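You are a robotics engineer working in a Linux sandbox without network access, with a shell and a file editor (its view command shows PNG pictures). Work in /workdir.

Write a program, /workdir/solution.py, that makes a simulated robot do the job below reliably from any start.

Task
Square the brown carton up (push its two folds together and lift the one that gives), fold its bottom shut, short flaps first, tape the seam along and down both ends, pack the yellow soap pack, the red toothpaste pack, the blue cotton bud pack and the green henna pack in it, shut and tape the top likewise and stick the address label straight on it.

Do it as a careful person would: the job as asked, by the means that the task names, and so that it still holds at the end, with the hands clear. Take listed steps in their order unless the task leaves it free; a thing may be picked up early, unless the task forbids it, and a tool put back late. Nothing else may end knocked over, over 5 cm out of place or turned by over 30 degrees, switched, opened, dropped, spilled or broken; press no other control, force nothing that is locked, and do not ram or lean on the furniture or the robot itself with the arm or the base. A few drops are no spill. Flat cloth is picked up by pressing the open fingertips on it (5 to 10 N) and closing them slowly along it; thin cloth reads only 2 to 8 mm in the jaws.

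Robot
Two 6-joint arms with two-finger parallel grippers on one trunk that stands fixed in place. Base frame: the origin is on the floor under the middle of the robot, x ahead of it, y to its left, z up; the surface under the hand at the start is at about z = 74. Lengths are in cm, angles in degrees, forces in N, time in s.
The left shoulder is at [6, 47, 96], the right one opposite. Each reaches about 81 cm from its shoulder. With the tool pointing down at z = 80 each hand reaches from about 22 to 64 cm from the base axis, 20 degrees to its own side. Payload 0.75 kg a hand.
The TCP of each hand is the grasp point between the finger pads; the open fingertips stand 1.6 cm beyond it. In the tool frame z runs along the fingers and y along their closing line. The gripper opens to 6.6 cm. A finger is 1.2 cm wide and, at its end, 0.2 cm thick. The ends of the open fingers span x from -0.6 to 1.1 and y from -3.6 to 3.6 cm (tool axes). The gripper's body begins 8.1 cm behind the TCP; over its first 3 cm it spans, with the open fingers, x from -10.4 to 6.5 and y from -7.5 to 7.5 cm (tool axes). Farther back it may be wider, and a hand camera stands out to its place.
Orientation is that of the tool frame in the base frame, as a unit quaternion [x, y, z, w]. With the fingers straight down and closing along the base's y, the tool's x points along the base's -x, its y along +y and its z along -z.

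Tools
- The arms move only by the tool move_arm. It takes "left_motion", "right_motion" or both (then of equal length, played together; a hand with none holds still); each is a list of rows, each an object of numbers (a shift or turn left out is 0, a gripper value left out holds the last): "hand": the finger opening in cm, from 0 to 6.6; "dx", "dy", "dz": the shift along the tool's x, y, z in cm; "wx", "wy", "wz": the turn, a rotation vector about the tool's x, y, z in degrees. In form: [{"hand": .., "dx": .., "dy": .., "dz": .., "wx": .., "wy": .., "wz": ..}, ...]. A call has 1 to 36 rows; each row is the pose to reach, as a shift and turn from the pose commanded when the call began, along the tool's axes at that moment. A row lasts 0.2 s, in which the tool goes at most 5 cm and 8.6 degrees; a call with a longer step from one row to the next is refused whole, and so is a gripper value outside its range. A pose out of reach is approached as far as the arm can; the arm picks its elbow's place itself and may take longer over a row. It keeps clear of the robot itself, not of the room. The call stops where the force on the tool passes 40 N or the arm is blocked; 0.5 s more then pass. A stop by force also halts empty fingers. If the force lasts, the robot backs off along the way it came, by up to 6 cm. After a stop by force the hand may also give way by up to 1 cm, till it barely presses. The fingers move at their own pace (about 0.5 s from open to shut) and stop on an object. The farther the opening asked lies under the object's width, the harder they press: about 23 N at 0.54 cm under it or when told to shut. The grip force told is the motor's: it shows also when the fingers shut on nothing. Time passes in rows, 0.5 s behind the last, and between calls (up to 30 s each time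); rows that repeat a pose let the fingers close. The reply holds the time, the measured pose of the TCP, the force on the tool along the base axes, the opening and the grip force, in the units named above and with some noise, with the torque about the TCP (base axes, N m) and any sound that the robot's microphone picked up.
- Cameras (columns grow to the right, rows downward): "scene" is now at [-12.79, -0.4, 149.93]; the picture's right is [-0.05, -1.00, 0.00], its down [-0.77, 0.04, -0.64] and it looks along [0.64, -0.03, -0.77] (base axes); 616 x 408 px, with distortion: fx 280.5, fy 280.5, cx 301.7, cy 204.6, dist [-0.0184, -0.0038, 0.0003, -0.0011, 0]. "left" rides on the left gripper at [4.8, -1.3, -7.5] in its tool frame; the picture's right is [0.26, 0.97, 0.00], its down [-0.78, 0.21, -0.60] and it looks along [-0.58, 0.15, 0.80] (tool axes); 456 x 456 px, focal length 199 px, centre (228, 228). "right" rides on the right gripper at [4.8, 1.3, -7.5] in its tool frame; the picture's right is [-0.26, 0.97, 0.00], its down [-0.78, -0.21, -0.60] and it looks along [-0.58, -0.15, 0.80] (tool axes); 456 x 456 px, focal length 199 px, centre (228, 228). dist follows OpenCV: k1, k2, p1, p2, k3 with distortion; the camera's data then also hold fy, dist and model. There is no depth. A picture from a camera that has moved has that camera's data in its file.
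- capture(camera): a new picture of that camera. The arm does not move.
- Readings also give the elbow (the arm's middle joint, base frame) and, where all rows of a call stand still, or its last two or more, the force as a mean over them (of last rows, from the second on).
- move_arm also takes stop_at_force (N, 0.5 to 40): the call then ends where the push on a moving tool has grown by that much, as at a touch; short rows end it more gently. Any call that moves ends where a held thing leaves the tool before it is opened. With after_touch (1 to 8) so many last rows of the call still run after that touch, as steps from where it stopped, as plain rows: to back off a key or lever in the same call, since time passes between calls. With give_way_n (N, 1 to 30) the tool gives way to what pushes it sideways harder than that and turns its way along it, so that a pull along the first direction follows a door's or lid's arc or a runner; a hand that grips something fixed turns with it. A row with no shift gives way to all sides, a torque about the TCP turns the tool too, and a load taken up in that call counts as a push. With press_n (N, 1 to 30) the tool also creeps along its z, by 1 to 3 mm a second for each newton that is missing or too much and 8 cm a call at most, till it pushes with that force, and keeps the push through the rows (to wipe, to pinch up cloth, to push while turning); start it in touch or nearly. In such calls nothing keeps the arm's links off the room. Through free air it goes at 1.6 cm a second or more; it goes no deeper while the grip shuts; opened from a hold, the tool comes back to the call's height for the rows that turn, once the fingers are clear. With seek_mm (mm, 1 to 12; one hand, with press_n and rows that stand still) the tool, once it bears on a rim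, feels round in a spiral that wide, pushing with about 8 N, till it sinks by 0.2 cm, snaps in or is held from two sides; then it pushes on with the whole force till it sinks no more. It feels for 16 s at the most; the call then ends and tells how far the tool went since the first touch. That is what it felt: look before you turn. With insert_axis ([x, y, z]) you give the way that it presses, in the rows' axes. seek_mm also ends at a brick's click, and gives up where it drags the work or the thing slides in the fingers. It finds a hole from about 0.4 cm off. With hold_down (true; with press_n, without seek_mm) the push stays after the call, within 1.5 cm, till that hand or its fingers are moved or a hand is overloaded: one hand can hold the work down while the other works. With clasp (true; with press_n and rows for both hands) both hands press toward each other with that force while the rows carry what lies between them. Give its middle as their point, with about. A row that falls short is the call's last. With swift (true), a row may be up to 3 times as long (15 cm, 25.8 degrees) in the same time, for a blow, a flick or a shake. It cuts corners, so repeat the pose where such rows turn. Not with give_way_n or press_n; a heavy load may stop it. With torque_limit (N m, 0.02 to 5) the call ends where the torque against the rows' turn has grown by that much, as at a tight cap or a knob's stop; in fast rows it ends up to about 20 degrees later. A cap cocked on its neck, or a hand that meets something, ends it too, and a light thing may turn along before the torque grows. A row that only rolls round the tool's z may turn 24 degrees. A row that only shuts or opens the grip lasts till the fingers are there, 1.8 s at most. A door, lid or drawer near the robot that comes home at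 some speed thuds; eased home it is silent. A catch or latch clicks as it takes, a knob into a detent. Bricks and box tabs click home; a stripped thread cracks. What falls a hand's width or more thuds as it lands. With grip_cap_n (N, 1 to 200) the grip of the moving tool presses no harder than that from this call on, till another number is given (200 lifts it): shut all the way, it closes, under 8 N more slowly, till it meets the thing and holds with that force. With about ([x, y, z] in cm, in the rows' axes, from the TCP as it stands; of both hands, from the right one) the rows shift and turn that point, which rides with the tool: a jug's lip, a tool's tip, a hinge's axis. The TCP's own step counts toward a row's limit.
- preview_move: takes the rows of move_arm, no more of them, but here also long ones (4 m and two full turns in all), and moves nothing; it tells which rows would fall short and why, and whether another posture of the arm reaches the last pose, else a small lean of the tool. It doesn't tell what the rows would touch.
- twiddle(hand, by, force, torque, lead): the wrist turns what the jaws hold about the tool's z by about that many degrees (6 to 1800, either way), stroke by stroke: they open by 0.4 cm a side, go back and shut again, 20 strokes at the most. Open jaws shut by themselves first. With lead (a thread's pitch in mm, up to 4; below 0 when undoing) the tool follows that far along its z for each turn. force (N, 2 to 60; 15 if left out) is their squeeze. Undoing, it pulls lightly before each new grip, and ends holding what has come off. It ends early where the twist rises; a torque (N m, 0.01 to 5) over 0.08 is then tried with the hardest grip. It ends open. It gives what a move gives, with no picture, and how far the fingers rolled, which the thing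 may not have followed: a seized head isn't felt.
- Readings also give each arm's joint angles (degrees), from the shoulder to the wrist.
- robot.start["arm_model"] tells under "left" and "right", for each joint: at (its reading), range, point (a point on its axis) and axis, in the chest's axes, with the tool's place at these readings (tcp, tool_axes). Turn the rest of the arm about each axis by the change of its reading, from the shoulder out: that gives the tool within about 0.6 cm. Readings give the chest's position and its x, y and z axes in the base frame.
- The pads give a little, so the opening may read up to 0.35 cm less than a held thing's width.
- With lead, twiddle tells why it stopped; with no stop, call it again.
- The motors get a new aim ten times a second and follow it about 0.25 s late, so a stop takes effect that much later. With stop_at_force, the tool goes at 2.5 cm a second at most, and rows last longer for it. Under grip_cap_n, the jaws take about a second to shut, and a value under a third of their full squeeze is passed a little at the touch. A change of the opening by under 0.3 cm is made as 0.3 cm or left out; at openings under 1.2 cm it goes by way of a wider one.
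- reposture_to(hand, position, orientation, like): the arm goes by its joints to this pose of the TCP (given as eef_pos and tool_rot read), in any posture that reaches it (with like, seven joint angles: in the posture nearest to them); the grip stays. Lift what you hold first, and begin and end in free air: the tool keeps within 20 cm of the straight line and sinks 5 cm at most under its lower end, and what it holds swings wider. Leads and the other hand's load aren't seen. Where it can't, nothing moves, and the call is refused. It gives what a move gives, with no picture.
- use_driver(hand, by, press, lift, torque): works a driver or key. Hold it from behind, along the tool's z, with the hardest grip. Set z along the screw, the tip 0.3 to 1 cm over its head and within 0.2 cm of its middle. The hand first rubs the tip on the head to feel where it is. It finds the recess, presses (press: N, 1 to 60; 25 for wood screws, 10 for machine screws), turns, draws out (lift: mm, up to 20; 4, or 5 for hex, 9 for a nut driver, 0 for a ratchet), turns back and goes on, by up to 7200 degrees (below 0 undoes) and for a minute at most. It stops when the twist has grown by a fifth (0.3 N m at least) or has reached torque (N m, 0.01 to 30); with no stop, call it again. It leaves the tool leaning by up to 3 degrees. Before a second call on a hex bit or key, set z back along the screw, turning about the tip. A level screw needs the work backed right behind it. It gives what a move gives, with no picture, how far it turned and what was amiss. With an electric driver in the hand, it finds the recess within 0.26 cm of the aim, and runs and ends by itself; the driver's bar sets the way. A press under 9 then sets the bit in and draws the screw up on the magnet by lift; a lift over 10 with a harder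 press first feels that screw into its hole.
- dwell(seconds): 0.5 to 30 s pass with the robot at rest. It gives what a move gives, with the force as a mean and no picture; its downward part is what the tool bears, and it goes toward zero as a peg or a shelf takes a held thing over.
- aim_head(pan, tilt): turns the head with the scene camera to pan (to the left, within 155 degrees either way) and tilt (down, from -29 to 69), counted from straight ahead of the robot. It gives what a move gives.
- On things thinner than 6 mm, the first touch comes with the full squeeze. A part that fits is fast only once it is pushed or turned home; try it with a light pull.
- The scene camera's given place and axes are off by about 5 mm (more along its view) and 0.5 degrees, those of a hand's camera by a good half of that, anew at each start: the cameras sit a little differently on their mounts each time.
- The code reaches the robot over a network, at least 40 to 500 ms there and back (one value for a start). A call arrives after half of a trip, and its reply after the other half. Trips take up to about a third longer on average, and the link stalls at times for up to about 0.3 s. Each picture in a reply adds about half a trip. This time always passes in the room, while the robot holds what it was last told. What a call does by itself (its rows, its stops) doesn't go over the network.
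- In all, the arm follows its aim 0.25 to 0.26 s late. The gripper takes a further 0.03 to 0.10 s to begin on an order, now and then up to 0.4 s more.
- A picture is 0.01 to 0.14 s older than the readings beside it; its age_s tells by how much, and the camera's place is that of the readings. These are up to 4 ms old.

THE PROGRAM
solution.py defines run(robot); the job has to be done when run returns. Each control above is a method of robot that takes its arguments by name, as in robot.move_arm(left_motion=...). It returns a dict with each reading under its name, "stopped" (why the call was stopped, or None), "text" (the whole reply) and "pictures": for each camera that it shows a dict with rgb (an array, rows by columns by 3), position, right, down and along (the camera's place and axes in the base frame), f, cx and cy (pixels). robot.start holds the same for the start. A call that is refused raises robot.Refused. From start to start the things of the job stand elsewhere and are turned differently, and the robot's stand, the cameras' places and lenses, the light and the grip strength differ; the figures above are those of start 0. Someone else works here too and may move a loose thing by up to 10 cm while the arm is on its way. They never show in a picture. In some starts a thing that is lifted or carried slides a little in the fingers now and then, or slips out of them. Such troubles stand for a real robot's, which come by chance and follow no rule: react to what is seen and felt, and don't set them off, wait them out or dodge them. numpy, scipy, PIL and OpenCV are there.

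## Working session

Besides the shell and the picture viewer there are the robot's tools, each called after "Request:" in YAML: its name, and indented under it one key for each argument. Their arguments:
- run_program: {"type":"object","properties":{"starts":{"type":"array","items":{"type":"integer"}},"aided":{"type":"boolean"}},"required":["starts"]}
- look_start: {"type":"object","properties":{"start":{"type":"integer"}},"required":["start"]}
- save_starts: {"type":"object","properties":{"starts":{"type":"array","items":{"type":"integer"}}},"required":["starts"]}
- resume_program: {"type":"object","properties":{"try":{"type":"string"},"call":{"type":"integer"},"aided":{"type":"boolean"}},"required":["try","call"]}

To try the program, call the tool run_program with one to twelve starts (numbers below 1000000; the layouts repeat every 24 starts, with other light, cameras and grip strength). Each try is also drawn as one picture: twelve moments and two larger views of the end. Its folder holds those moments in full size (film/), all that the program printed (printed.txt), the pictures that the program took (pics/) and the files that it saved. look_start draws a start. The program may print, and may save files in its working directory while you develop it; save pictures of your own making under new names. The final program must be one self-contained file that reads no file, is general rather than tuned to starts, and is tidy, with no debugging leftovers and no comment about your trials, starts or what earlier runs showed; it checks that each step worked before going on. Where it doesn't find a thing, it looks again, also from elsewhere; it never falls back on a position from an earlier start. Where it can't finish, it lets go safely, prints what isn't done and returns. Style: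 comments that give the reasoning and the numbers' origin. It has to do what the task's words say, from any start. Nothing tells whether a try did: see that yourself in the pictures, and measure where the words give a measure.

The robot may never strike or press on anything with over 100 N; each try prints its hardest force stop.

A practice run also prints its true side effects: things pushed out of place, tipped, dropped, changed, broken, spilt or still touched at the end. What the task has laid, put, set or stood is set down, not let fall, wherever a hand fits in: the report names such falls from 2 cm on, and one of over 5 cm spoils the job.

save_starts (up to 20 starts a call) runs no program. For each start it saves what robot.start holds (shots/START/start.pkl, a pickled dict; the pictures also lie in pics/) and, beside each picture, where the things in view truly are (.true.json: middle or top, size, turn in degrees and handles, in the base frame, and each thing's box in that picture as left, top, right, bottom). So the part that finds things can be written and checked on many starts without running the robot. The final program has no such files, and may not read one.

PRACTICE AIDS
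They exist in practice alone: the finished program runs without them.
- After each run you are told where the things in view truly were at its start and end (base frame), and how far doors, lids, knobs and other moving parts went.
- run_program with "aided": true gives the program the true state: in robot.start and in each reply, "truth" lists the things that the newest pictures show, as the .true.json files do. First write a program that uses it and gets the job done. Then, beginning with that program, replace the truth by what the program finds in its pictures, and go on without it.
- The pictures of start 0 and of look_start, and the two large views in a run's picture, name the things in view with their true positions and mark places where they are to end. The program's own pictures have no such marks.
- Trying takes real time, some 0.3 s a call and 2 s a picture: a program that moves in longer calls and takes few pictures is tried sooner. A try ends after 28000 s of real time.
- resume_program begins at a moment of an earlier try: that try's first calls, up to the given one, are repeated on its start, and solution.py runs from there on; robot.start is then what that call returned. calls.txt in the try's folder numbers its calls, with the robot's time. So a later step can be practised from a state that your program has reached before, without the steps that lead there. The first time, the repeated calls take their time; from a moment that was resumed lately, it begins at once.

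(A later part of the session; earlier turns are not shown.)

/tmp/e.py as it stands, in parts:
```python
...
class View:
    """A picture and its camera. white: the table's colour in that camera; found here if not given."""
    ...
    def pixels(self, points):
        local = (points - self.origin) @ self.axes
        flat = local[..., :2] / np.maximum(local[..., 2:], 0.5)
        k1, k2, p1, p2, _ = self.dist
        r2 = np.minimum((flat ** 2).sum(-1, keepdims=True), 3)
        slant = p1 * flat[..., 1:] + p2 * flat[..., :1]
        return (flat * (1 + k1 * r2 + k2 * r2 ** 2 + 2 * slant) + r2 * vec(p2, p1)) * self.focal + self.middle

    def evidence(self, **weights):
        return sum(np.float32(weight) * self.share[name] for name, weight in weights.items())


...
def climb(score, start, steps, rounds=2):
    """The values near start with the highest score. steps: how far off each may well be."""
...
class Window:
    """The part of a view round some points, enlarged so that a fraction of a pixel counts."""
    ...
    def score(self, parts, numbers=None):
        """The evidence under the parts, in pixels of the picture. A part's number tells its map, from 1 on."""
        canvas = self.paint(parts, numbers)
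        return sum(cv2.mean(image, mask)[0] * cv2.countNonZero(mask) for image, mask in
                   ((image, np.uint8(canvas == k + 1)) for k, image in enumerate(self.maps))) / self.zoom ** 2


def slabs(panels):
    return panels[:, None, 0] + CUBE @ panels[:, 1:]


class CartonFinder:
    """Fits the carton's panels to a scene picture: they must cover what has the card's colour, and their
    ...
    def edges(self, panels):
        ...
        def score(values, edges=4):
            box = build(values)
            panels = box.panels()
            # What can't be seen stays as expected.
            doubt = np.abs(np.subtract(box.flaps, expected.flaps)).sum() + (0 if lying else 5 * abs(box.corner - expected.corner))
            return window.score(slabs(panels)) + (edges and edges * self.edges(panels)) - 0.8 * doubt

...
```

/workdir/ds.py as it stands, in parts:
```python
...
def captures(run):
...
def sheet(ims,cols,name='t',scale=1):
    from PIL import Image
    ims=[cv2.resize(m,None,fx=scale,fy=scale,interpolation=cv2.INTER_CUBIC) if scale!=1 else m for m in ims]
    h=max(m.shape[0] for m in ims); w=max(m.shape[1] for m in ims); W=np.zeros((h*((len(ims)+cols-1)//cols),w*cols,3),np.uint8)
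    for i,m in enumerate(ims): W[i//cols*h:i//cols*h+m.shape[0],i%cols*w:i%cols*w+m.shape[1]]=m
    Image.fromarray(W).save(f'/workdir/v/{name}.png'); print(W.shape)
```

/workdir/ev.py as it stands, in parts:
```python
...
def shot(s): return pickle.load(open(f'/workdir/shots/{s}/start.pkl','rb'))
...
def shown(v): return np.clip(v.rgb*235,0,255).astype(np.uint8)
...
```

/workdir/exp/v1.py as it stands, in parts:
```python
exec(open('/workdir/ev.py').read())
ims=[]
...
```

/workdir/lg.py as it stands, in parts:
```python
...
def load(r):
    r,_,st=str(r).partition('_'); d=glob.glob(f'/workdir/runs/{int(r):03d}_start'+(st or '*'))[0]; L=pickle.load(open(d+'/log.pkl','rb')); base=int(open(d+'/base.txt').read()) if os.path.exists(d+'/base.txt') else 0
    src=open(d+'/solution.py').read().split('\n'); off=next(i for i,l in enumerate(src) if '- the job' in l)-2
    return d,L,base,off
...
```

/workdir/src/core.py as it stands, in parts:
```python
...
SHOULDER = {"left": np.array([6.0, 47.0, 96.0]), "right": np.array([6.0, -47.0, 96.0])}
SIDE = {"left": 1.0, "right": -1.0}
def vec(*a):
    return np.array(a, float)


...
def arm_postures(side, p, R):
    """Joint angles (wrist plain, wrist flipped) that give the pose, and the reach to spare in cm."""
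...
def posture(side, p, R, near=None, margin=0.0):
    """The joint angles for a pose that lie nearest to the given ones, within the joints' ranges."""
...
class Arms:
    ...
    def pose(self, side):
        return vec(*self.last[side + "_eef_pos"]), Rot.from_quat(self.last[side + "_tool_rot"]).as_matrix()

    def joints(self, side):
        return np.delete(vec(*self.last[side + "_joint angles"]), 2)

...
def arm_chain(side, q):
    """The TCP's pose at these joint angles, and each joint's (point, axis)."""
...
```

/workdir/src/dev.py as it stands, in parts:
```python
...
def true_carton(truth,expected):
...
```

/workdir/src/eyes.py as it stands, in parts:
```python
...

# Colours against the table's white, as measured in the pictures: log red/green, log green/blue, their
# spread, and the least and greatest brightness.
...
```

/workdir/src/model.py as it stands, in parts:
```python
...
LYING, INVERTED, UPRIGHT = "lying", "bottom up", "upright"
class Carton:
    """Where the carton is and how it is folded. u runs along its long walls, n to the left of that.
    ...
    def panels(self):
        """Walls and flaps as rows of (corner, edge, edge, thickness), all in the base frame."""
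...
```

Request:
run_program:
  starts: [1,11,16]
  aided: true

```text
start 1: the program ran to its end; ended at 351 s after 232 calls; force stops 0; side effects: none; picture: runs/066_start1/film.png
truly, at the start (base frame, cm): brown carton middle [45.1, 6.3, 74.2], turned -80.0 degrees; yellow soap pack middle [42.9, 26.1, 76.4], turned 0.0 degrees; brown carton inside top [41.0, 5.6, 81.8], turned -80.0 degrees; red toothpaste pack middle [45.2, 35.1, 76.4], turned 0.0 degrees; blue cotton bud pack middle [60.4, 35.2, 76.6], turned 0.0 degrees; green henna pack middle [57.9, 26.2, 76.5], turned 0.0 degrees; address label middle [53.6, -48.1, 82.3], turned -96.0 degrees; beige parts board middle [51.4, 30.1, 74.4], turned -90.0 degrees; brown carton left wall middle [44.5, 9.8, 74.8], turned to 2.0 degrees (shut 90.0, open 0.0); brown carton left bottom flap middle [36.4, 8.4, 74.8], turned to 0.0 degrees (shut 90.0, open 0.0); brown carton left top flap middle [52.7, 11.2, 74.8], turned to 0.0 degrees (shut 90.0, open 0.0); brown carton back bottom flap middle [39.2, -9.9, 75.1], turned to 0.0 degrees (shut 90.0, open 0.0); brown carton front bottom flap middle [36.6, 4.8, 74.2], turned to 0.0 degrees (shut 90.0, open 0.0); brown carton front top flap middle [53.6, 7.8, 74.2], turned to 0.0 degrees (shut 90.0, open 0.0); brown carton back wall middle [47.7, -8.5, 75.1], turned to 178.0 degrees (shut 90.0, open 0.0); brown carton back top flap middle [56.2, -7.0, 75.1], turned to 0.0 degrees (shut 90.0, open 0.0)
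truly, at the end (base frame, cm): yellow soap pack middle [42.9, 26.1, 76.4], turned 0.0 degrees; brown carton inside top [41.0, 5.6, 81.8], turned -80.0 degrees; red toothpaste pack middle [45.2, 35.1, 76.4], turned 0.0 degrees; blue cotton bud pack middle [60.4, 35.2, 76.6], turned 0.0 degrees; green henna pack middle [57.9, 26.2, 76.5], turned 0.0 degrees; address label middle [53.6, -48.1, 82.3], turned -96.0 degrees; label feeder middle [56.2, -48.4, 78.5], turned -96.0 degrees; black parts board middle [50.9, -40.8, 74.4], turned -96.0 degrees; red tape gun middle [51.6, -34.0, 77.7], turned -6.0 degrees; beige parts board middle [51.4, 30.1, 74.4], turned -90.0 degrees; yellow t-shirt middle [71.9, 51.2, 77.4], its own corners (two of the hem, then the upper outer ends) [[67.9, 49.0, 74.5], [71.6, 48.8, 74.6], [78.2, 43.3, 74.5], [71.7, 57.3, 77.8]], the middle of its top edge [76.5, 53.5, 74.6], 19% lying open; white wash tub middle [71.8, 50.0, 78.0], turned -90.0 degrees
truly, parts that move: brown carton left wall turns from 90 (shut) to 0 (open) degrees: 2 at the start, 2 to 2 on the way, 2 at the end; brown carton left bottom flap turns from 90 (shut) to 0 (open) degrees: 0 at the start, 0 to 0 on the way, 0 at the end; brown carton left top flap turns from 90 (shut) to 0 (open) degrees: 0 at the start, 0 to 0 on the way, 0 at the end; brown carton back bottom flap turns from 90 (shut) to 0 (open) degrees: 0 at the start, 0 to 0 on the way, 0 at the end; brown carton front bottom flap turns from 90 (shut) to 0 (open) degrees: 0 at the start, 0 to 0 on the way, 0 at the end; brown carton front top flap turns from 90 (shut) to 0 (open) degrees: 0 at the start, 0 to 0 on the way, 0 at the end; brown carton back wall turns from 90 (shut) to 0 (open) degrees: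 178 at the start, 178 to 178 on the way, 178 at the end; brown carton back top flap turns from 90 (shut) to 0 (open) degrees: 0 at the start, 0 to 0 on the way, 0 at the end
#0 calib data @0 t=0
   lyi 45.1,6.3 y-80 c2 f0/0/0/0

start 11: the program ran to its end; ended at 338 s after 244 calls; force stops 0; side effects: none; picture: runs/066_start11/film.png
truly, at the start (base frame, cm): brown carton middle [37.0, 5.7, 74.2], turned -87.0 degrees; yellow soap pack middle [31.5, 25.5, 76.4], turned -1.0 degrees; brown carton inside top [32.8, 5.5, 81.8], turned -87.0 degrees; red toothpaste pack middle [34.0, 34.4, 76.4], turned -1.0 degrees; blue cotton bud pack middle [49.2, 34.1, 76.6], turned -1.0 degrees; green henna pack middle [46.5, 25.2, 76.5], turned -1.0 degrees; address label middle [44.4, -47.0, 82.3], turned -92.0 degrees; brown carton back wall middle [37.8, -9.3, 75.1], turned to 178.0 degrees (shut 90.0, open 0.0); brown carton back bottom flap middle [29.2, -9.7, 75.1], turned to 0.0 degrees (shut 90.0, open 0.0); brown carton back top flap middle [46.4, -8.8, 75.1], turned to 0.0 degrees (shut 90.0, open 0.0); brown carton front bottom flap middle [28.4, 5.3, 74.2], turned to 0.0 degrees (shut 90.0, open 0.0); beige parts board middle [40.1, 29.3, 74.4], turned -91.0 degrees; brown carton left wall middle [36.9, 9.2, 74.8], turned to 2.0 degrees (shut 90.0, open 0.0); brown carton left bottom flap middle [28.6, 8.8, 74.8], turned to 0.0 degrees (shut 90.0, open 0.0); brown carton front top flap middle [45.7, 6.1, 74.2], turned to 0.0 degrees (shut 90.0, open 0.0); brown carton left top flap middle [45.1, 9.6, 74.8], turned to 0.0 degrees (shut 90.0, open 0.0)
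truly, at the end (base frame, cm): yellow soap pack middle [31.5, 25.5, 76.4], turned -1.0 degrees; brown carton inside top [32.8, 5.5, 81.8], turned -87.0 degrees; red toothpaste pack middle [34.0, 34.4, 76.4], turned -1.0 degrees; blue cotton bud pack middle [49.2, 34.1, 76.6], turned -1.0 degrees; green henna pack middle [46.5, 25.2, 76.5], turned -1.0 degrees; address label middle [44.4, -47.0, 82.3], turned -92.0 degrees; label feeder middle [47.0, -47.1, 78.5], turned -92.0 degrees; red tape gun middle [41.5, -33.0, 77.7], turned -2.0 degrees; black parts board middle [41.2, -39.9, 74.4], turned -92.0 degrees; beige parts board middle [40.1, 29.3, 74.4], turned -91.0 degrees; yellow t-shirt middle [61.9, 51.2, 77.4], its own corners (two of the hem, then the upper outer ends) [[57.9, 49.0, 74.5], [61.6, 48.8, 74.6], [68.2, 43.3, 74.5], [61.7, 57.3, 77.8]], the middle of its top edge [66.5, 53.5, 74.6], 19% lying open; white wash tub middle [61.8, 50.0, 78.0], turned -90.0 degrees
truly, parts that move: brown carton back wall turns from 90 (shut) to 0 (open) degrees: 178 at the start, 178 to 178 on the way, 178 at the end; brown carton back bottom flap turns from 90 (shut) to 0 (open) degrees: 0 at the start, 0 to 0 on the way, 0 at the end; brown carton back top flap turns from 90 (shut) to 0 (open) degrees: 0 at the start, 0 to 0 on the way, 0 at the end; brown carton front bottom flap turns from 90 (shut) to 0 (open) degrees: 0 at the start, 0 to 0 on the way, 0 at the end; brown carton left wall turns from 90 (shut) to 0 (open) degrees: 2 at the start, 2 to 2 on the way, 2 at the end; brown carton left bottom flap turns from 90 (shut) to 0 (open) degrees: 0 at the start, 0 to 0 on the way, 0 at the end; brown carton front top flap turns from 90 (shut) to 0 (open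) degrees: 0 at the start, 0 to 0 on the way, 0 at the end; brown carton left top flap turns from 90 (shut) to 0 (open) degrees: 0 at the start, 0 to 0 on the way, 0 at the end
#0 calib data @0 t=0
   lyi 37.0,5.7 y-87 c2 f0/0/0/0

start 16: the program ran to its end; ended at 357 s after 238 calls; force stops 0; side effects: none; picture: runs/066_start16/film.png
truly, at the start (base frame, cm): brown carton middle [48.8, 4.1, 74.2], turned -100.0 degrees; yellow soap pack middle [49.5, 27.4, 76.4], turned 86.0 degrees; brown carton inside top [44.6, 4.8, 81.8], turned -100.0 degrees; red toothpaste pack middle [40.7, 30.4, 76.4], turned 86.0 degrees; blue cotton bud pack middle [41.8, 45.5, 76.6], turned 86.0 degrees; green henna pack middle [50.6, 42.4, 76.5], turned 86.0 degrees; address label middle [57.4, -49.4, 82.3], turned -93.0 degrees; brown carton back bottom flap middle [37.8, -9.2, 75.1], turned to 0.0 degrees (shut 90.0, open 0.0); brown carton front bottom flap middle [40.3, 5.6, 74.2], turned to 0.0 degrees (shut 90.0, open 0.0); brown carton back wall middle [46.3, -10.6, 75.1], turned to 178.0 degrees (shut 90.0, open 0.0); brown carton left bottom flap middle [41.2, 9.0, 74.8], turned to 0.0 degrees (shut 90.0, open 0.0); beige parts board middle [46.1, 36.2, 74.4], turned -4.0 degrees; brown carton left wall middle [49.4, 7.6, 74.8], turned to 2.0 degrees (shut 90.0, open 0.0); brown carton back top flap middle [54.8, -12.1, 75.1], turned to 0.0 degrees (shut 90.0, open 0.0); brown carton front top flap middle [57.3, 2.7, 74.2], turned to 0.0 degrees (shut 90.0, open 0.0); brown carton left top flap middle [57.5, 6.2, 74.8], turned to 0.0 degrees (shut 90.0, open 0.0)
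truly, at the end (base frame, cm): yellow soap pack middle [49.5, 27.4, 76.4], turned 86.0 degrees; brown carton inside top [44.6, 4.8, 81.8], turned -100.0 degrees; red toothpaste pack middle [40.7, 30.4, 76.4], turned 86.0 degrees; blue cotton bud pack middle [41.8, 45.5, 76.6], turned 86.0 degrees; green henna pack middle [50.6, 42.4, 76.5], turned 86.0 degrees; address label middle [57.4, -49.4, 82.3], turned -93.0 degrees; beige parts board middle [46.1, 36.2, 74.4], turned -4.0 degrees; label feeder middle [60.0, -49.5, 78.5], turned -93.0 degrees; black parts board middle [54.2, -42.3, 74.4], turned -93.0 degrees; red tape gun middle [54.4, -35.5, 77.7], turned -3.0 degrees; brown carton right wall middle [45.7, -14.1, 74.4], turned to 2.0 degrees (shut 90.0, open 0.0); brown carton right top flap middle [53.8, -15.5, 74.4], turned to -0.0 degrees (shut 90.0, open 0.0)
truly, parts that move: brown carton back bottom flap turns from 90 (shut) to 0 (open) degrees: 0 at the start, 0 to 0 on the way, 0 at the end; brown carton front bottom flap turns from 90 (shut) to 0 (open) degrees: 0 at the start, 0 to 0 on the way, 0 at the end; brown carton back wall turns from 90 (shut) to 0 (open) degrees: 178 at the start, 178 to 178 on the way, 178 at the end; brown carton left bottom flap turns from 90 (shut) to 0 (open) degrees: 0 at the start, 0 to 0 on the way, 0 at the end; brown carton left wall turns from 90 (shut) to 0 (open) degrees: 2 at the start, 2 to 2 on the way, 2 at the end; brown carton back top flap turns from 90 (shut) to 0 (open) degrees: 0 at the start, 0 to 0 on the way, 0 at the end; brown carton front top flap turns from 90 (shut) to 0 (open) degrees: 0 at the start, 0 to 0 on the way, 0 at the end; brown carton left top flap turns from 90 (shut) to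 0 (open) degrees: 0 at the start, 0 to 0 on the way, 0 at the end
#0 calib data @0 t=0
   lyi 48.8,4.1 y-100 c2 f0/0/0/0
```

```bash
cd /workdir && cat > exp/v2.py <<'E'
exec(open('/workdir/ev.py').read())
import copy
def moved(v,d):
    w=copy.copy(v); w.origin=v.origin+d[:3]; w.axes=Rot.from_rotvec(d[3:],degrees=True).as_matrix()@v.axes; return w
out={}; ims=[]
for S in (1,11,16):
    C=captures(f'66_{S}'); box=true_carton(C[0]['truth'],Carton(LYING,40,0,-90,2)); P=box.panels(); cs=slabs(P)
    white={s:View(shot(S)['pictures'][s]).white for s in SIDE}; print(white)
    for c in C:
        if c['cam']=='scene': continue
        side=c['cam']; v=View(c['pic'],white[side]); F=CartonFinder(v); F.card=v.evidence(card=1,white=-1,board=.3)
        W=Window(v,vec(0,0,0),9999,1,F.card)
        def sc(d,e):
            # turn about the carton, so that the unknowns are less coupled
            w=pose(d); W.view=F.view=w
            return W.score(cs)+(e and e*F.edges(P))
        def pose(d):
            R=Rot.from_rotvec(d[3:],degrees=True).as_matrix(); m=box.centre
            return moved(v,np.r_[d[:3]+R@(v.origin-m)+m-v.origin,d[3:]])
        d=climb(lambda d:sc(d,0),np.zeros(6),(1.5,1.5,1.5,3,3,3),3); d=climb(lambda d:sc(d,3),d,(.2,.2,.2,.7,.7,.7),2)
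        w=pose(d); p=vec(*c['last'][side+'_eef_pos']); R=Rot.from_quat(c['last'][side+'_tool_rot']).as_matrix()
        D=w.axes@v.axes.T; pt=w.origin+D@(p-v.origin); q=np.delete(vec(*c['last'][side+'_joint angles']),2)
        qt=posture(side,pt,D@R,near=q,margin=-30); qr=posture(side,p,R,near=q,margin=-30)
        print(S,side[0],c['n'],'q',np.round(q).astype(int),'dp',pt-p,'dr',d[3:],'dq',qt-qr,'rd',qr-q)
        out.setdefault((S,side),[]).append(dict(n=c['n'],q=q,p=p,R=R,pt=pt,Rt=D@R,last=c['last']))
        im=shown(v).copy()
        for u,col in((v,(255,0,0)),(w,(0,255,255))):
            for pp in P[[0,1,2,6,7,8]]:
                c0=pp[0]+pp[3]; cv2.polylines(im,[np.int32(u.pixels(np.array([c0,c0+pp[1],c0+pp[1]+pp[2],c0+pp[2]]))*16)],True,col,1,cv2.LINE_AA,4)
        ims.append(im)
pickle.dump(out,open('exp/cal.pkl','wb')); sheet(ims[64:84],5,scale=.75)
E
python3 exp/v2.py > /tmp/o.txt; tail -33 /tmp/o.txt | cut -c1-170
```

```text
11 l 15 q [  42   34   74    7   58 -112] dp [-0.2 -0.  -0.2] dr [ 1.8 -0.5 -0.6] dq [ 0.7  0.3 -0.5 -2.   0.8  0.9] rd [-0.  -0.   0.   0.1  0.1 -0.1]
11 l 21 q [ 54  31  78  -4  67 -36] dp [ 0.3  0.3 -0.7] dr [ 2.4  0.  -0.1] dq [ 0.1  1.6 -1.4 -1.4  1.8  0.3] rd [ 0.  -0.  -0.1 -0.   0.   0.1]
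11 l 28 q [44 34 83 50 41 96] dp [-0.5 -0.5 -0.6] dr [ 1.2  0.7 -1.7] dq [ 0.6  1.5 -2.1 -1.8  1.9  1.4] rd [-0.   0.1 -0.  -0.1  0.2  0. ]
11 l 34 q [ 52  28  84  -6  61 -45] dp [ 0.2  0.5 -0.6] dr [ 1.6 -0.3 -0.3] dq [-0.1  0.6  0.2 -1.4  0.2  0.1] rd [-0.  -0.  -0.  -0.  -0.   0.1]
11 l 41 q [  41   35   69    0   70 -102] dp [ 0.1  0.5 -0.6] dr [ 1.1  0.4 -0. ] dq [-0.2  0.6  0.1 -0.6  0.4 -0.1] rd [ 0.   0.  -0.1  0.2  0.1 -0.1]
11 l 49 q [  47   27   97 -108  -30  -95] dp [ 1.3 -1.  -0.5] dr [ 1.2 -1.2  0.9] dq [ 0.5  2.6 -4.1 -4.7  1.4  4.5] rd [-0.  -0.  -0.  -0.3 -0.1  0.3]
11 l 56 q [  40   29   95 -120  -39 -106] dp [ 0.8 -0.3 -0.6] dr [ 0.1 -2.7  0.8] dq [ 0.4  0.9 -0.2  0.9  3.1 -2.2] rd [ 0.1 -0.  -0.  -0.3 -0.   0.4]
11 l 65 q [ 52  10 113 -10  44 -52] dp [ 1.5  0.8 -0.5] dr [ 0.5  3.  -1.2] dq [-3.8  2.1 -2.5  4.6  2.1 -8. ] rd [ 0.  -0.   0.  -0.1  0.   0.1]
11 l 72 q [  55   40   56  -14   71 -125] dp [ 0.   0.2 -0.4] dr [ 2.2 -0.7  0.1] dq [ 0.5  0.9 -0.8 -1.9  1.5  0.5] rd [ 0.  -0.1  0.1  0.   0.   0. ]
11 l 79 q [ 52  40  62  11  56 146] dp [-0.2 -0.  -0.7] dr [ 2.2  0.1 -0.6] dq [ 0.5  1.6 -2.  -1.6  2.2  0.6] rd [ 0.  -0.1  0.1 -0.  -0.  -0. ]
11 l 87 q [  66   39   68  -35   59 -107] dp [ 0.4  0.2 -0.4] dr [ 1.9 -1.4  0.6] dq [ 0.2  1.3 -1.2 -2.   1.7  0.6] rd [-0.1 -0.  -0.1  0.2  0.1 -0.1]
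11 l 95 q [  46   25   95 -126  -41  -98] dp [ 1.3 -1.4 -0.1] dr [ 1.9 -1.6  0.4] dq [ 0.9  2.8 -5.6 -6.  -0.2  5.9] rd [-0.   0.  -0.1 -0.1 -0.   0.3]
11 l 104 q [  55   37   61  -23   68 -120] dp [ 0.2  0.1 -0.2] dr [ 2.4 -0.6  0.4] dq [ 0.4  1.5 -2.  -1.8  2.3  0.1] rd [-0.  -0.   0.1  0.1 -0.  -0. ]
11 l 112 q [  47   17  101 -153  -20  -36] dp [-0.2  2.1  0.2] dr [-4.2 -4.9  2.2] dq [ -0.9  -4.    9.1  23.6  10.1 -24.2] rd [ 0.  -0.1 -0.  -0.1 -0.   0.2]
11 l 119 q [  44   33   73 -140  -57  -73] dp [ 0.6 -0.6 -0.3] dr [-0.5 -2.8  0.9] dq [ 0.6  0.2  0.3 -0.8  3.4 -0.4] rd [ 0.  -0.1  0.  -0.  -0.   0.1]
11 r 129 q [ 50  43  61  14  58 131] dp [ 1.  -0.5 -0.1] dr [ 1.8  4.2 -2.8] dq [-2.3  1.3 -1.9  4.3  2.1  0. ] rd [ 0.  -0.  -0.2 -0.1  0.2  0.2]
11 r 136 q [ 48  14 103  -5  54 -75] dp [ 0.1 -0.9 -0.4] dr [ 1.9  4.2 -3.7] dq [-2.9  0.2  0.3  5.2  1.  -1.6] rd [ 0.  -0.1  0.   0.1  0.   0. ]
11 r 144 q [  41   27  100 -120  -34  -79] dp [ 1.7 -0.5  0.4] dr [ 2.   1.7 -4.9] dq [-1.6  0.3 -0.4  3.1  0.9  1.2] rd [-0.1  0.  -0.1 -0.1 -0.   0.1]
11 r 153 q [  50   42   57  -12   70 -142] dp [-0.1 -1.  -0.2] dr [ 1.6  2.8 -3.3] dq [-1.5 -1.   1.7  2.9  0.1  1.3] rd [-0.  -0.  -0.  -0.   0.2  0. ]
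11 r 159 q [  58   17   95  -27   49 -118] dp [ 1.  -1.8 -0.8] dr [ 2.3  4.9 -3.8] dq [-4.1 -0.4  0.9  6.8 -0.6 -2.8] rd [ 0.  -0.  -0.1  0.   0.2  0. ]
11 r 167 q [ 48  32  84  18  35 143] dp [ 0.9 -0.8 -0. ] dr [ 1.9  3.9 -3.4] dq [-2.2  0.3 -0.4  4.5  1.5 -0.4] rd [-0.  -0.  -0.2 -0.   0.3  0.1]
11 r 173 q [ 52  47  47  21  72 119] dp [ 1.2 -0.1  0.4] dr [ 0.8  4.9 -1.9] dq [-2.2  4.2 -7.9  3.7  5.9  2.1] rd [ 0.  -0.   0.1 -0.  -0.   0.2]
11 r 180 q [ 40  15 112  84  25  83] dp [ 1.  -0.8  0.4] dr [ 3.2  2.6 -3.1] dq [-2.  -0.2  0.8  5.3  1.6 -1.6] rd [ 0.  -0.  -0.  -0.2  0.   0.1]
11 r 186 q [41 29 88 58 45 92] dp [ 1.  -0.7  0.7] dr [ 2.8  3.4 -2.8] dq [-2.  -0.1  0.4  4.4  1.4 -0.4] rd [ 0.1 -0.  -0.1 -0.3 -0.1  0.3]
11 r 195 q [ 61  16 119  83 -30 129] dp [ 1.1 -1.6 -0.8] dr [ 2.8  3.8 -3.6] dq [-3.2 -0.3  0.8  1.3  2.9  2.5] rd [ 0.  -0.1  0.   0.2  0.  -0.2]
11 r 201 q [ 54  17 100 150 -27  55] dp [ 1.6 -0.9 -0.2] dr [ 3.4  4.6 -3.7] dq [-3.5  0.8 -1.6 10.3  0.1 -5.8] rd [ 0.1 -0.1 -0.   0.2 -0.2 -0.1]
11 r 210 q [38 33 91 62 55 65] dp [0.9 0.3 0.9] dr [ 1.4  3.1 -3.4] dq [-0.8  0.3 -1.4  2.1  0.8  3.2] rd [-0.  -0.   0.1 -0.   0.  -0. ]
11 r 216 q [ 47  19  97  -5  54 -72] dp [-0.2 -1.  -0.4] dr [ 2.5  3.6 -3.7] dq [-2.5 -0.6  1.6  5.1 -0.3 -1.2] rd [-0.  -0.1  0.1  0.1 -0.1 -0.1]
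11 r 225 q [  41   18  102 -136  -28  -54] dp [ 1.4 -1.2  0.2] dr [ 3.8  1.7 -4.7] dq [-2.5 -0.4  1.7  8.2  1.5 -4. ] rd [-0.1  0.  -0.1 -0.2 -0.1  0.2]
11 r 231 q [  50   49   50 -159  -70  -78] dp [0.9 0.3 0.4] dr [ 2.8  1.8 -3.4] dq [-1.3  0.2 -0.1  3.1  1.5  1.2] rd [-0.   0.1 -0.2 -0.  -0.3  0.1]
11 r 240 q [  59   42   62  -25   63 -110] dp [ 0.1 -1.5 -0.5] dr [ 1.9  3.  -3.7] dq [-1.9 -1.6  3.1  3.2 -1.1  1.6] rd [-0.   0.  -0.1  0.   0.2  0.1]
{'left': array([122.7,  99.9,  76.1], dtype=float32), 'right': array([148.6, 146.5, 136.3], dtype=float32)}
16 l 7 q [ 52  32  78   0  64 -13] dp [-36.8  13.8  14.8] dr [  1.4 -11.2  28.8] dq [ 59.6 -44.1  32.5 -14.   25.1  89.1] rd [-0.   0.1 -0.1  0.   0.1  0.1]Traceback (most recent call last):
  File "/workdir/exp/v2.py", line 23, in <module>
    qt=posture(side,pt,D@R,near=q,margin=-30); qr=posture(side,p,R,near=q,margin=-30)
  File "<string>", line 96, in posture
OutOfReach: the left hand can't reach [ 87.  -8. 140.]
```

View /workdir/v/t.png

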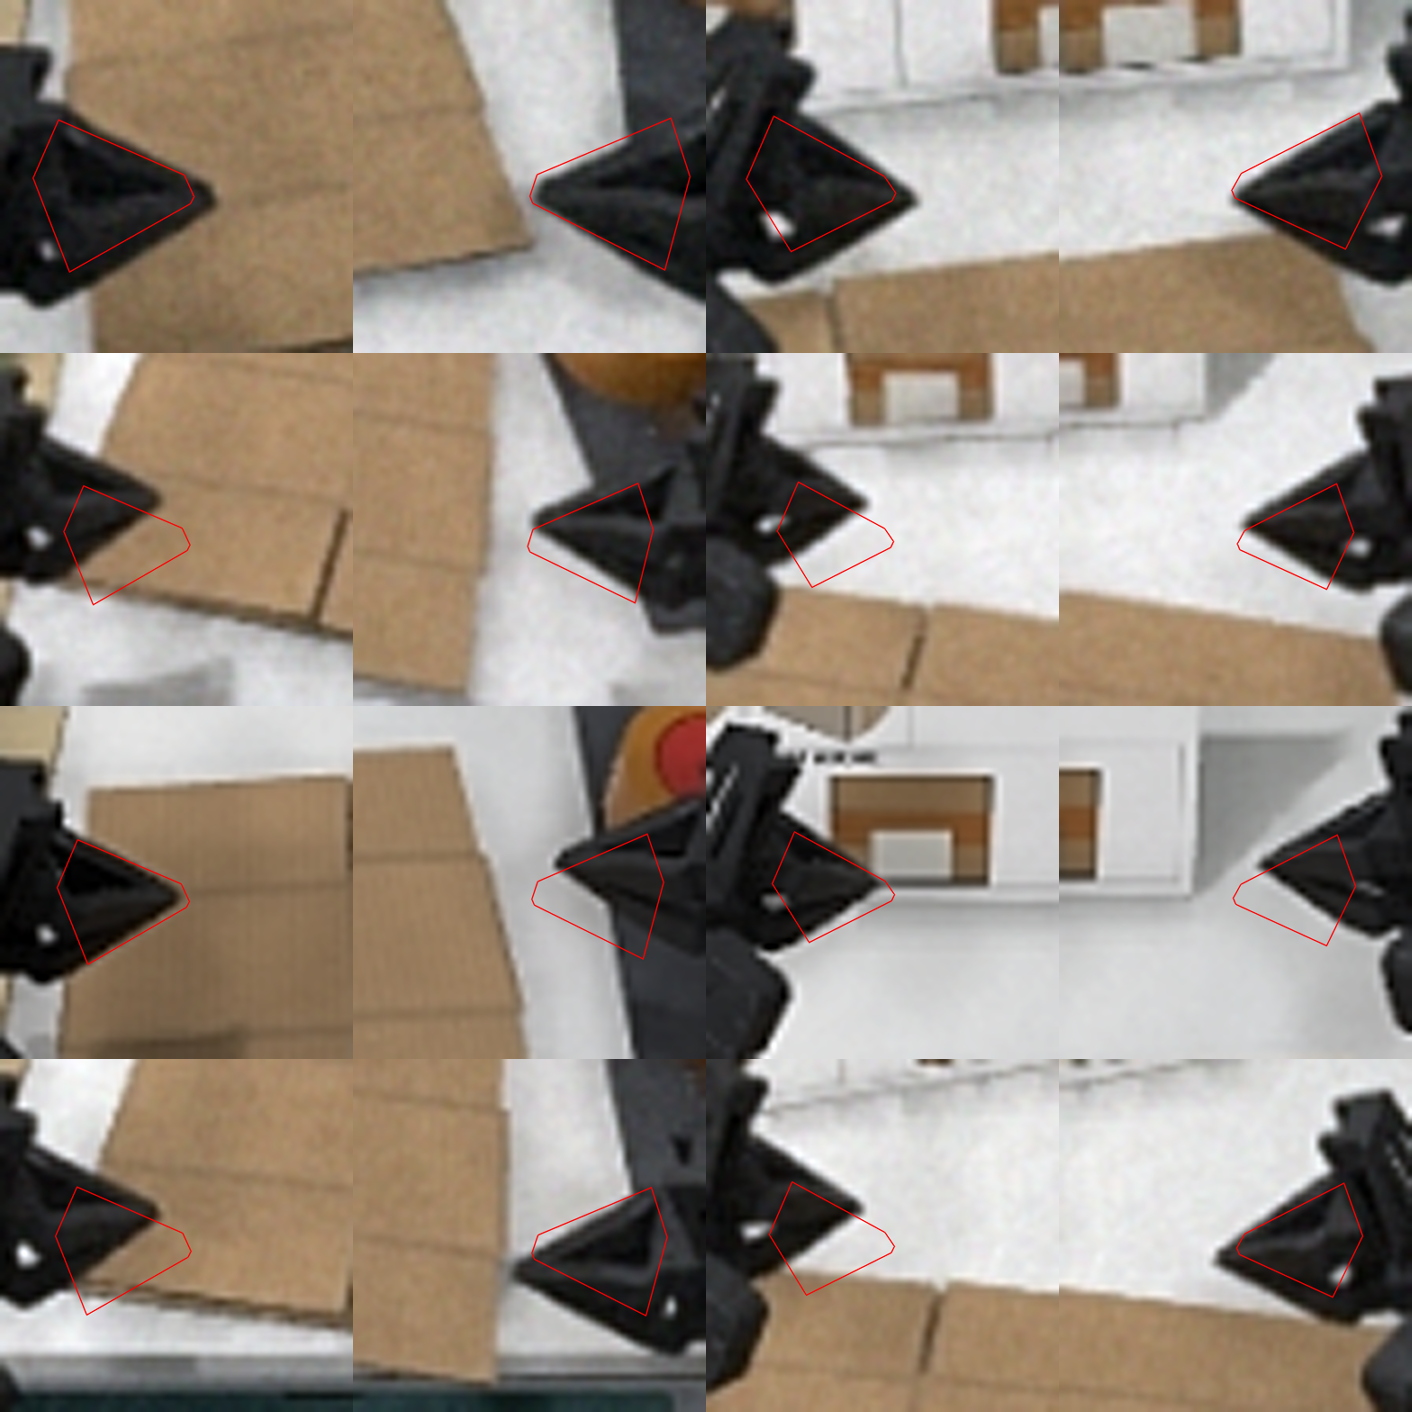

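```bash
cd /workdir && python3 - <<'P'
s=open('exp/v2.py').read()
s=s.replace("white={s:View(shot(S)['pictures'][s]).white for s in SIDE}; print(white)","""white={}
    for s in SIDE:
        px=np.concatenate([cv2.blur(c['pic']['rgb'],(5,5))[::4,::4].reshape(-1,3) for c in C if c['cam']==s]).astype(float); white[s]=np.median(px[px.min(1)>=np.percentile(px.min(1),90)],0)
    print(white)""")
s=s.replace("qt=posture(side,pt,D@R,near=q,margin=-30); qr=posture(side,p,R,near=q,margin=-30)","qt=min(arm_postures(side,pt,D@R)[0],key=lambda a:np.abs(a-q).sum()); qr=q")
open('exp/v2.py','w').write(s)
P
python3 exp/v2.py > /tmp/o.txt; grep white -v /tmp/o.txt | grep left
cat > exp/v3.py <<'E'
exec(open('/workdir/ev.py').read())
np.set_printoptions(precision=2)
D=pickle.load(open('exp/cal.pkl','rb'))
def res(x,side,d,mode):
    q=d['q']+x[:6]
    if 'g' in mode:
        p,R,J=arm_chain(side,d['q']); ms=[(J[2][0],.8),((J[2][0]+J[3][0])/2,.7),(J[3][0]+9*R[:,2],1.0)]
        tq=np.array([sum(np.cross(m-o,vec(0,0,-9.8*w))@a/100 for k,(m,w) in enumerate(ms) if k>=(0,0,1,2,2,2)[j]) for j,(o,a) in enumerate(J)])
        q=q+x[18:24]*tq
    p,R,_=arm_chain(side,q)
    if 'm' in mode: p=p+R@x[6:9]; R=R@Rot.from_rotvec(x[9:12],degrees=True).as_matrix()
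    if 'b' in mode: B=Rot.from_rotvec(x[15:18],degrees=True).as_matrix(); p=SHOULDER[side]+x[12:15]+B@(p-SHOULDER[side]); R=B@R
    return np.r_[d['pt']-p,Rot.from_matrix(d['Rt']@R.T).as_rotvec(degrees=True)]
for (S,side),L in D.items():
    for mode in ('j','jm','jmg','jmb'):
        f=lambda x:np.r_[np.concatenate([res(x,side,d,mode)/(.15,.15,.15,.4,.4,.4) for d in L]),x/np.r_[[4]*6,[.3]*3,[.5]*3,[.5]*3,[1]*3,[1]*6]]
        x=least_squares(f,np.zeros(24),loss='soft_l1').x; r=np.array([res(x,side,d,mode) for d in L])
        print(S,side,mode,'mad',1.48*np.median(np.abs(r),0),'off',np.round(x[:6],1),np.round(x[6:12],1) if 'm' in mode else '',x[18:] if 'g' in mode else '',np.round(x[12:18],1) if 'b' in mode else '')
    print('   raw rms',np.sqrt(np.mean([res(np.zeros(24),side,d,'')**2 for d in L],0)))
E
python3 exp/v3.py
```

```text
{'left': array([140., 144., 137.]), 'right': array([162., 164., 152.])}
{'left': array([175., 173., 162.]), 'right': array([164., 161., 152.])}
{'left': array([169., 165., 153.]), 'right': array([148., 146., 138.])}
1 left j mad [0.18 0.34 0.23 1.   0.6  0.38] off [ 0.7  0.3 -0.6 -1.4 -0.5 -4.7]   
1 left jm mad [0.21 0.41 0.24 0.76 1.06 0.32] off [ 0.7  0.4 -0.7 -1.6 -0.5 -4.6] [ 0.1 -0.  -0.1 -0.1 -0.3  0. ]  
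1 left jmg mad [0.22 0.45 0.15 0.81 1.04 0.35] off [ 0.7  1.1  0.6 -1.6 -0.4 -4.6] [ 0.1 -0.  -0.1 -0.1 -0.3  0. ] [ 0.   -0.06 -0.38  0.21  1.02  0.  ] 
1 left jmb mad [0.29 0.37 0.26 0.68 1.04 0.33] off [ 2.3 -0.9  0.7 -1.6 -0.5 -2.8] [ 0.1 -0.1 -0.1  0.6 -0.3  0. ]  [ 1.8  0.6  0.2  0.7  0.1 -0.1]
   raw rms [1.02 0.89 0.52 2.66 3.15 5.37]
1 right j mad [0.53 0.66 0.26 0.89 1.1  0.31] off [ 0.6 -1.1  1.  -0.7 -2.4  0.2]   
1 right jm mad [0.39 0.26 0.2  0.52 0.64 0.46] off [ 0.9  1.1 -0.6 -0.9 -2.7  0.6] [ 0.2  0.5 -1.3  0.3  0.1  0. ]  
1 right jmg mad [0.39 0.25 0.19 0.51 0.58 0.43] off [ 0.9  1.  -1.  -0.9 -2.7  0.6] [ 0.2  0.5 -1.3  0.3  0.1  0. ] [-0.    0.01  0.11 -0.3   0.01  0.  ] 
1 right jmb mad [0.34 0.18 0.13 0.36 0.64 0.33] off [ 0.3  5.9 -3.2 -0.8 -2.6 -0. ] [ 0.2  0.4 -1.1  0.4 -0.1  0. ]  [-1.2 -0.5  0.7  2.1 -1.6  0. ]
   raw rms [0.79 0.98 0.69 1.54 2.   0.9 ]
11 left j mad [0.32 0.22 0.13 0.59 0.86 0.18] off [ 0.2  1.4 -1.6 -1.2  2.   0.2]   
11 left jm mad [0.35 0.14 0.13 0.62 0.84 0.18] off [ 0.2  0.7 -1.  -1.2  2.   0.2] [ 0.   0.1  0.5 -0.1 -0.1 -0. ]  
11 left jmg mad [0.37 0.15 0.1  0.63 0.96 0.25] off [ 0.2  1.3 -1.3 -1.2  2.1  0.2] [ 0.   0.1  0.4 -0.1 -0.2 -0. ] [ 0.   -0.06  0.06 -0.44 -0.47  0.  ] 
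11 left jmb mad [0.3  0.13 0.12 0.52 0.76 0.17] off [ 0.6  1.3 -1.  -1.1  2.1  0.6] [ 0.1  0.   0.2  0.  -0.2 -0. ]  [ 0.3  0.2 -0.5 -0.5 -0.8 -0. ]
   raw rms [0.72 0.59 0.55 1.65 1.77 0.87]
11 right j mad [0.44 0.33 0.19 0.72 0.89 0.4 ] off [-2.  -0.   0.2  3.9  1.1  0.4]   
11 right jm mad [0.31 0.19 0.14 0.59 0.73 0.26] off [-1.8 -0.5  0.5  3.7  1.   0.8] [ 0.1  0.3  0.3  0.4 -0.2  0. ]  
11 right jmg mad [0.29 0.2  0.14 0.59 0.79 0.3 ] off [-1.8 -0.6  1.4  3.7  1.1  0.7] [ 0.1  0.3  0.3  0.4 -0.2  0. ] [ 0.    0.01 -0.22  0.17 -0.16  0.  ] 
11 right jmb mad [0.31 0.19 0.1  0.4  0.73 0.26] off [-1.2 -0.6  0.5  3.4  1.   1.2] [ 0.1  0.4  0.2 -0.  -0.3  0. ]  [ 0.3 -0.3 -0.2  0.3  0.3 -0.1]
   raw rms [1.08 0.96 0.48 2.28 3.6  3.6 ]
16 left j mad [0.45 0.29 0.12 0.76 0.45 0.6 ] off [-0.8  0.7 -0.8  2.1  1.1  0.1]   
16 left jm mad [0.2  0.2  0.17 0.61 0.24 0.55] off [-1.1  0.7 -1.   2.3  1.3 -0.3] [-0.   0.3 -0.  -0.4 -0.2  0. ]  
16 left jmg mad [0.16 0.21 0.18 0.59 0.21 0.42] off [-1.1  0.2 -0.1  2.3  1.2 -0.2] [-0.   0.3  0.  -0.3 -0.1  0. ] [ 0.    0.05 -0.24  0.44  1.2   0.  ] 
16 left jmb mad [0.21 0.21 0.2  0.6  0.29 0.48] off [-0.7  0.7 -1.   2.   1.3  0.1] [-0.1  0.3  0.  -0.2 -0.3 -0. ]  [ 0.2  0.2  0.  -0.2  0.2  0. ]
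   raw rms [0.74 0.43 0.6  1.39 2.49 1.79]
16 right j mad [0.44 0.42 0.4  1.61 0.8  0.5 ] off [ 0.8  1.6 -1.6 -4.   1.7 -0.9]   
16 right jm mad [0.38 0.34 0.38 1.14 0.74 0.8 ] off [ 0.9  1.4 -1.5 -4.1  1.6 -0.8] [-0.1  0.2  0.2  0.6 -0.5 -0. ]  
16 right jmg mad [0.4  0.31 0.31 1.24 0.99 0.72] off [ 1.   1.2 -2.1 -4.1  1.4 -0.7] [-0.1  0.3  0.1  0.7 -0.4 -0. ] [ 0.    0.03  0.12 -0.47  0.77  0.  ] 
16 right jmb mad [0.4  0.39 0.34 1.34 0.89 0.6 ] off [ 0.4  1.2 -0.8 -4.5  1.4 -1.2] [-0.1  0.1  0.1  0.6 -0.2 -0. ]  [-0.1  0.6  0.3  0.4  0.4  0. ]
   raw rms [0.78 1.13 0.98 3.73 2.25 4.21]
```

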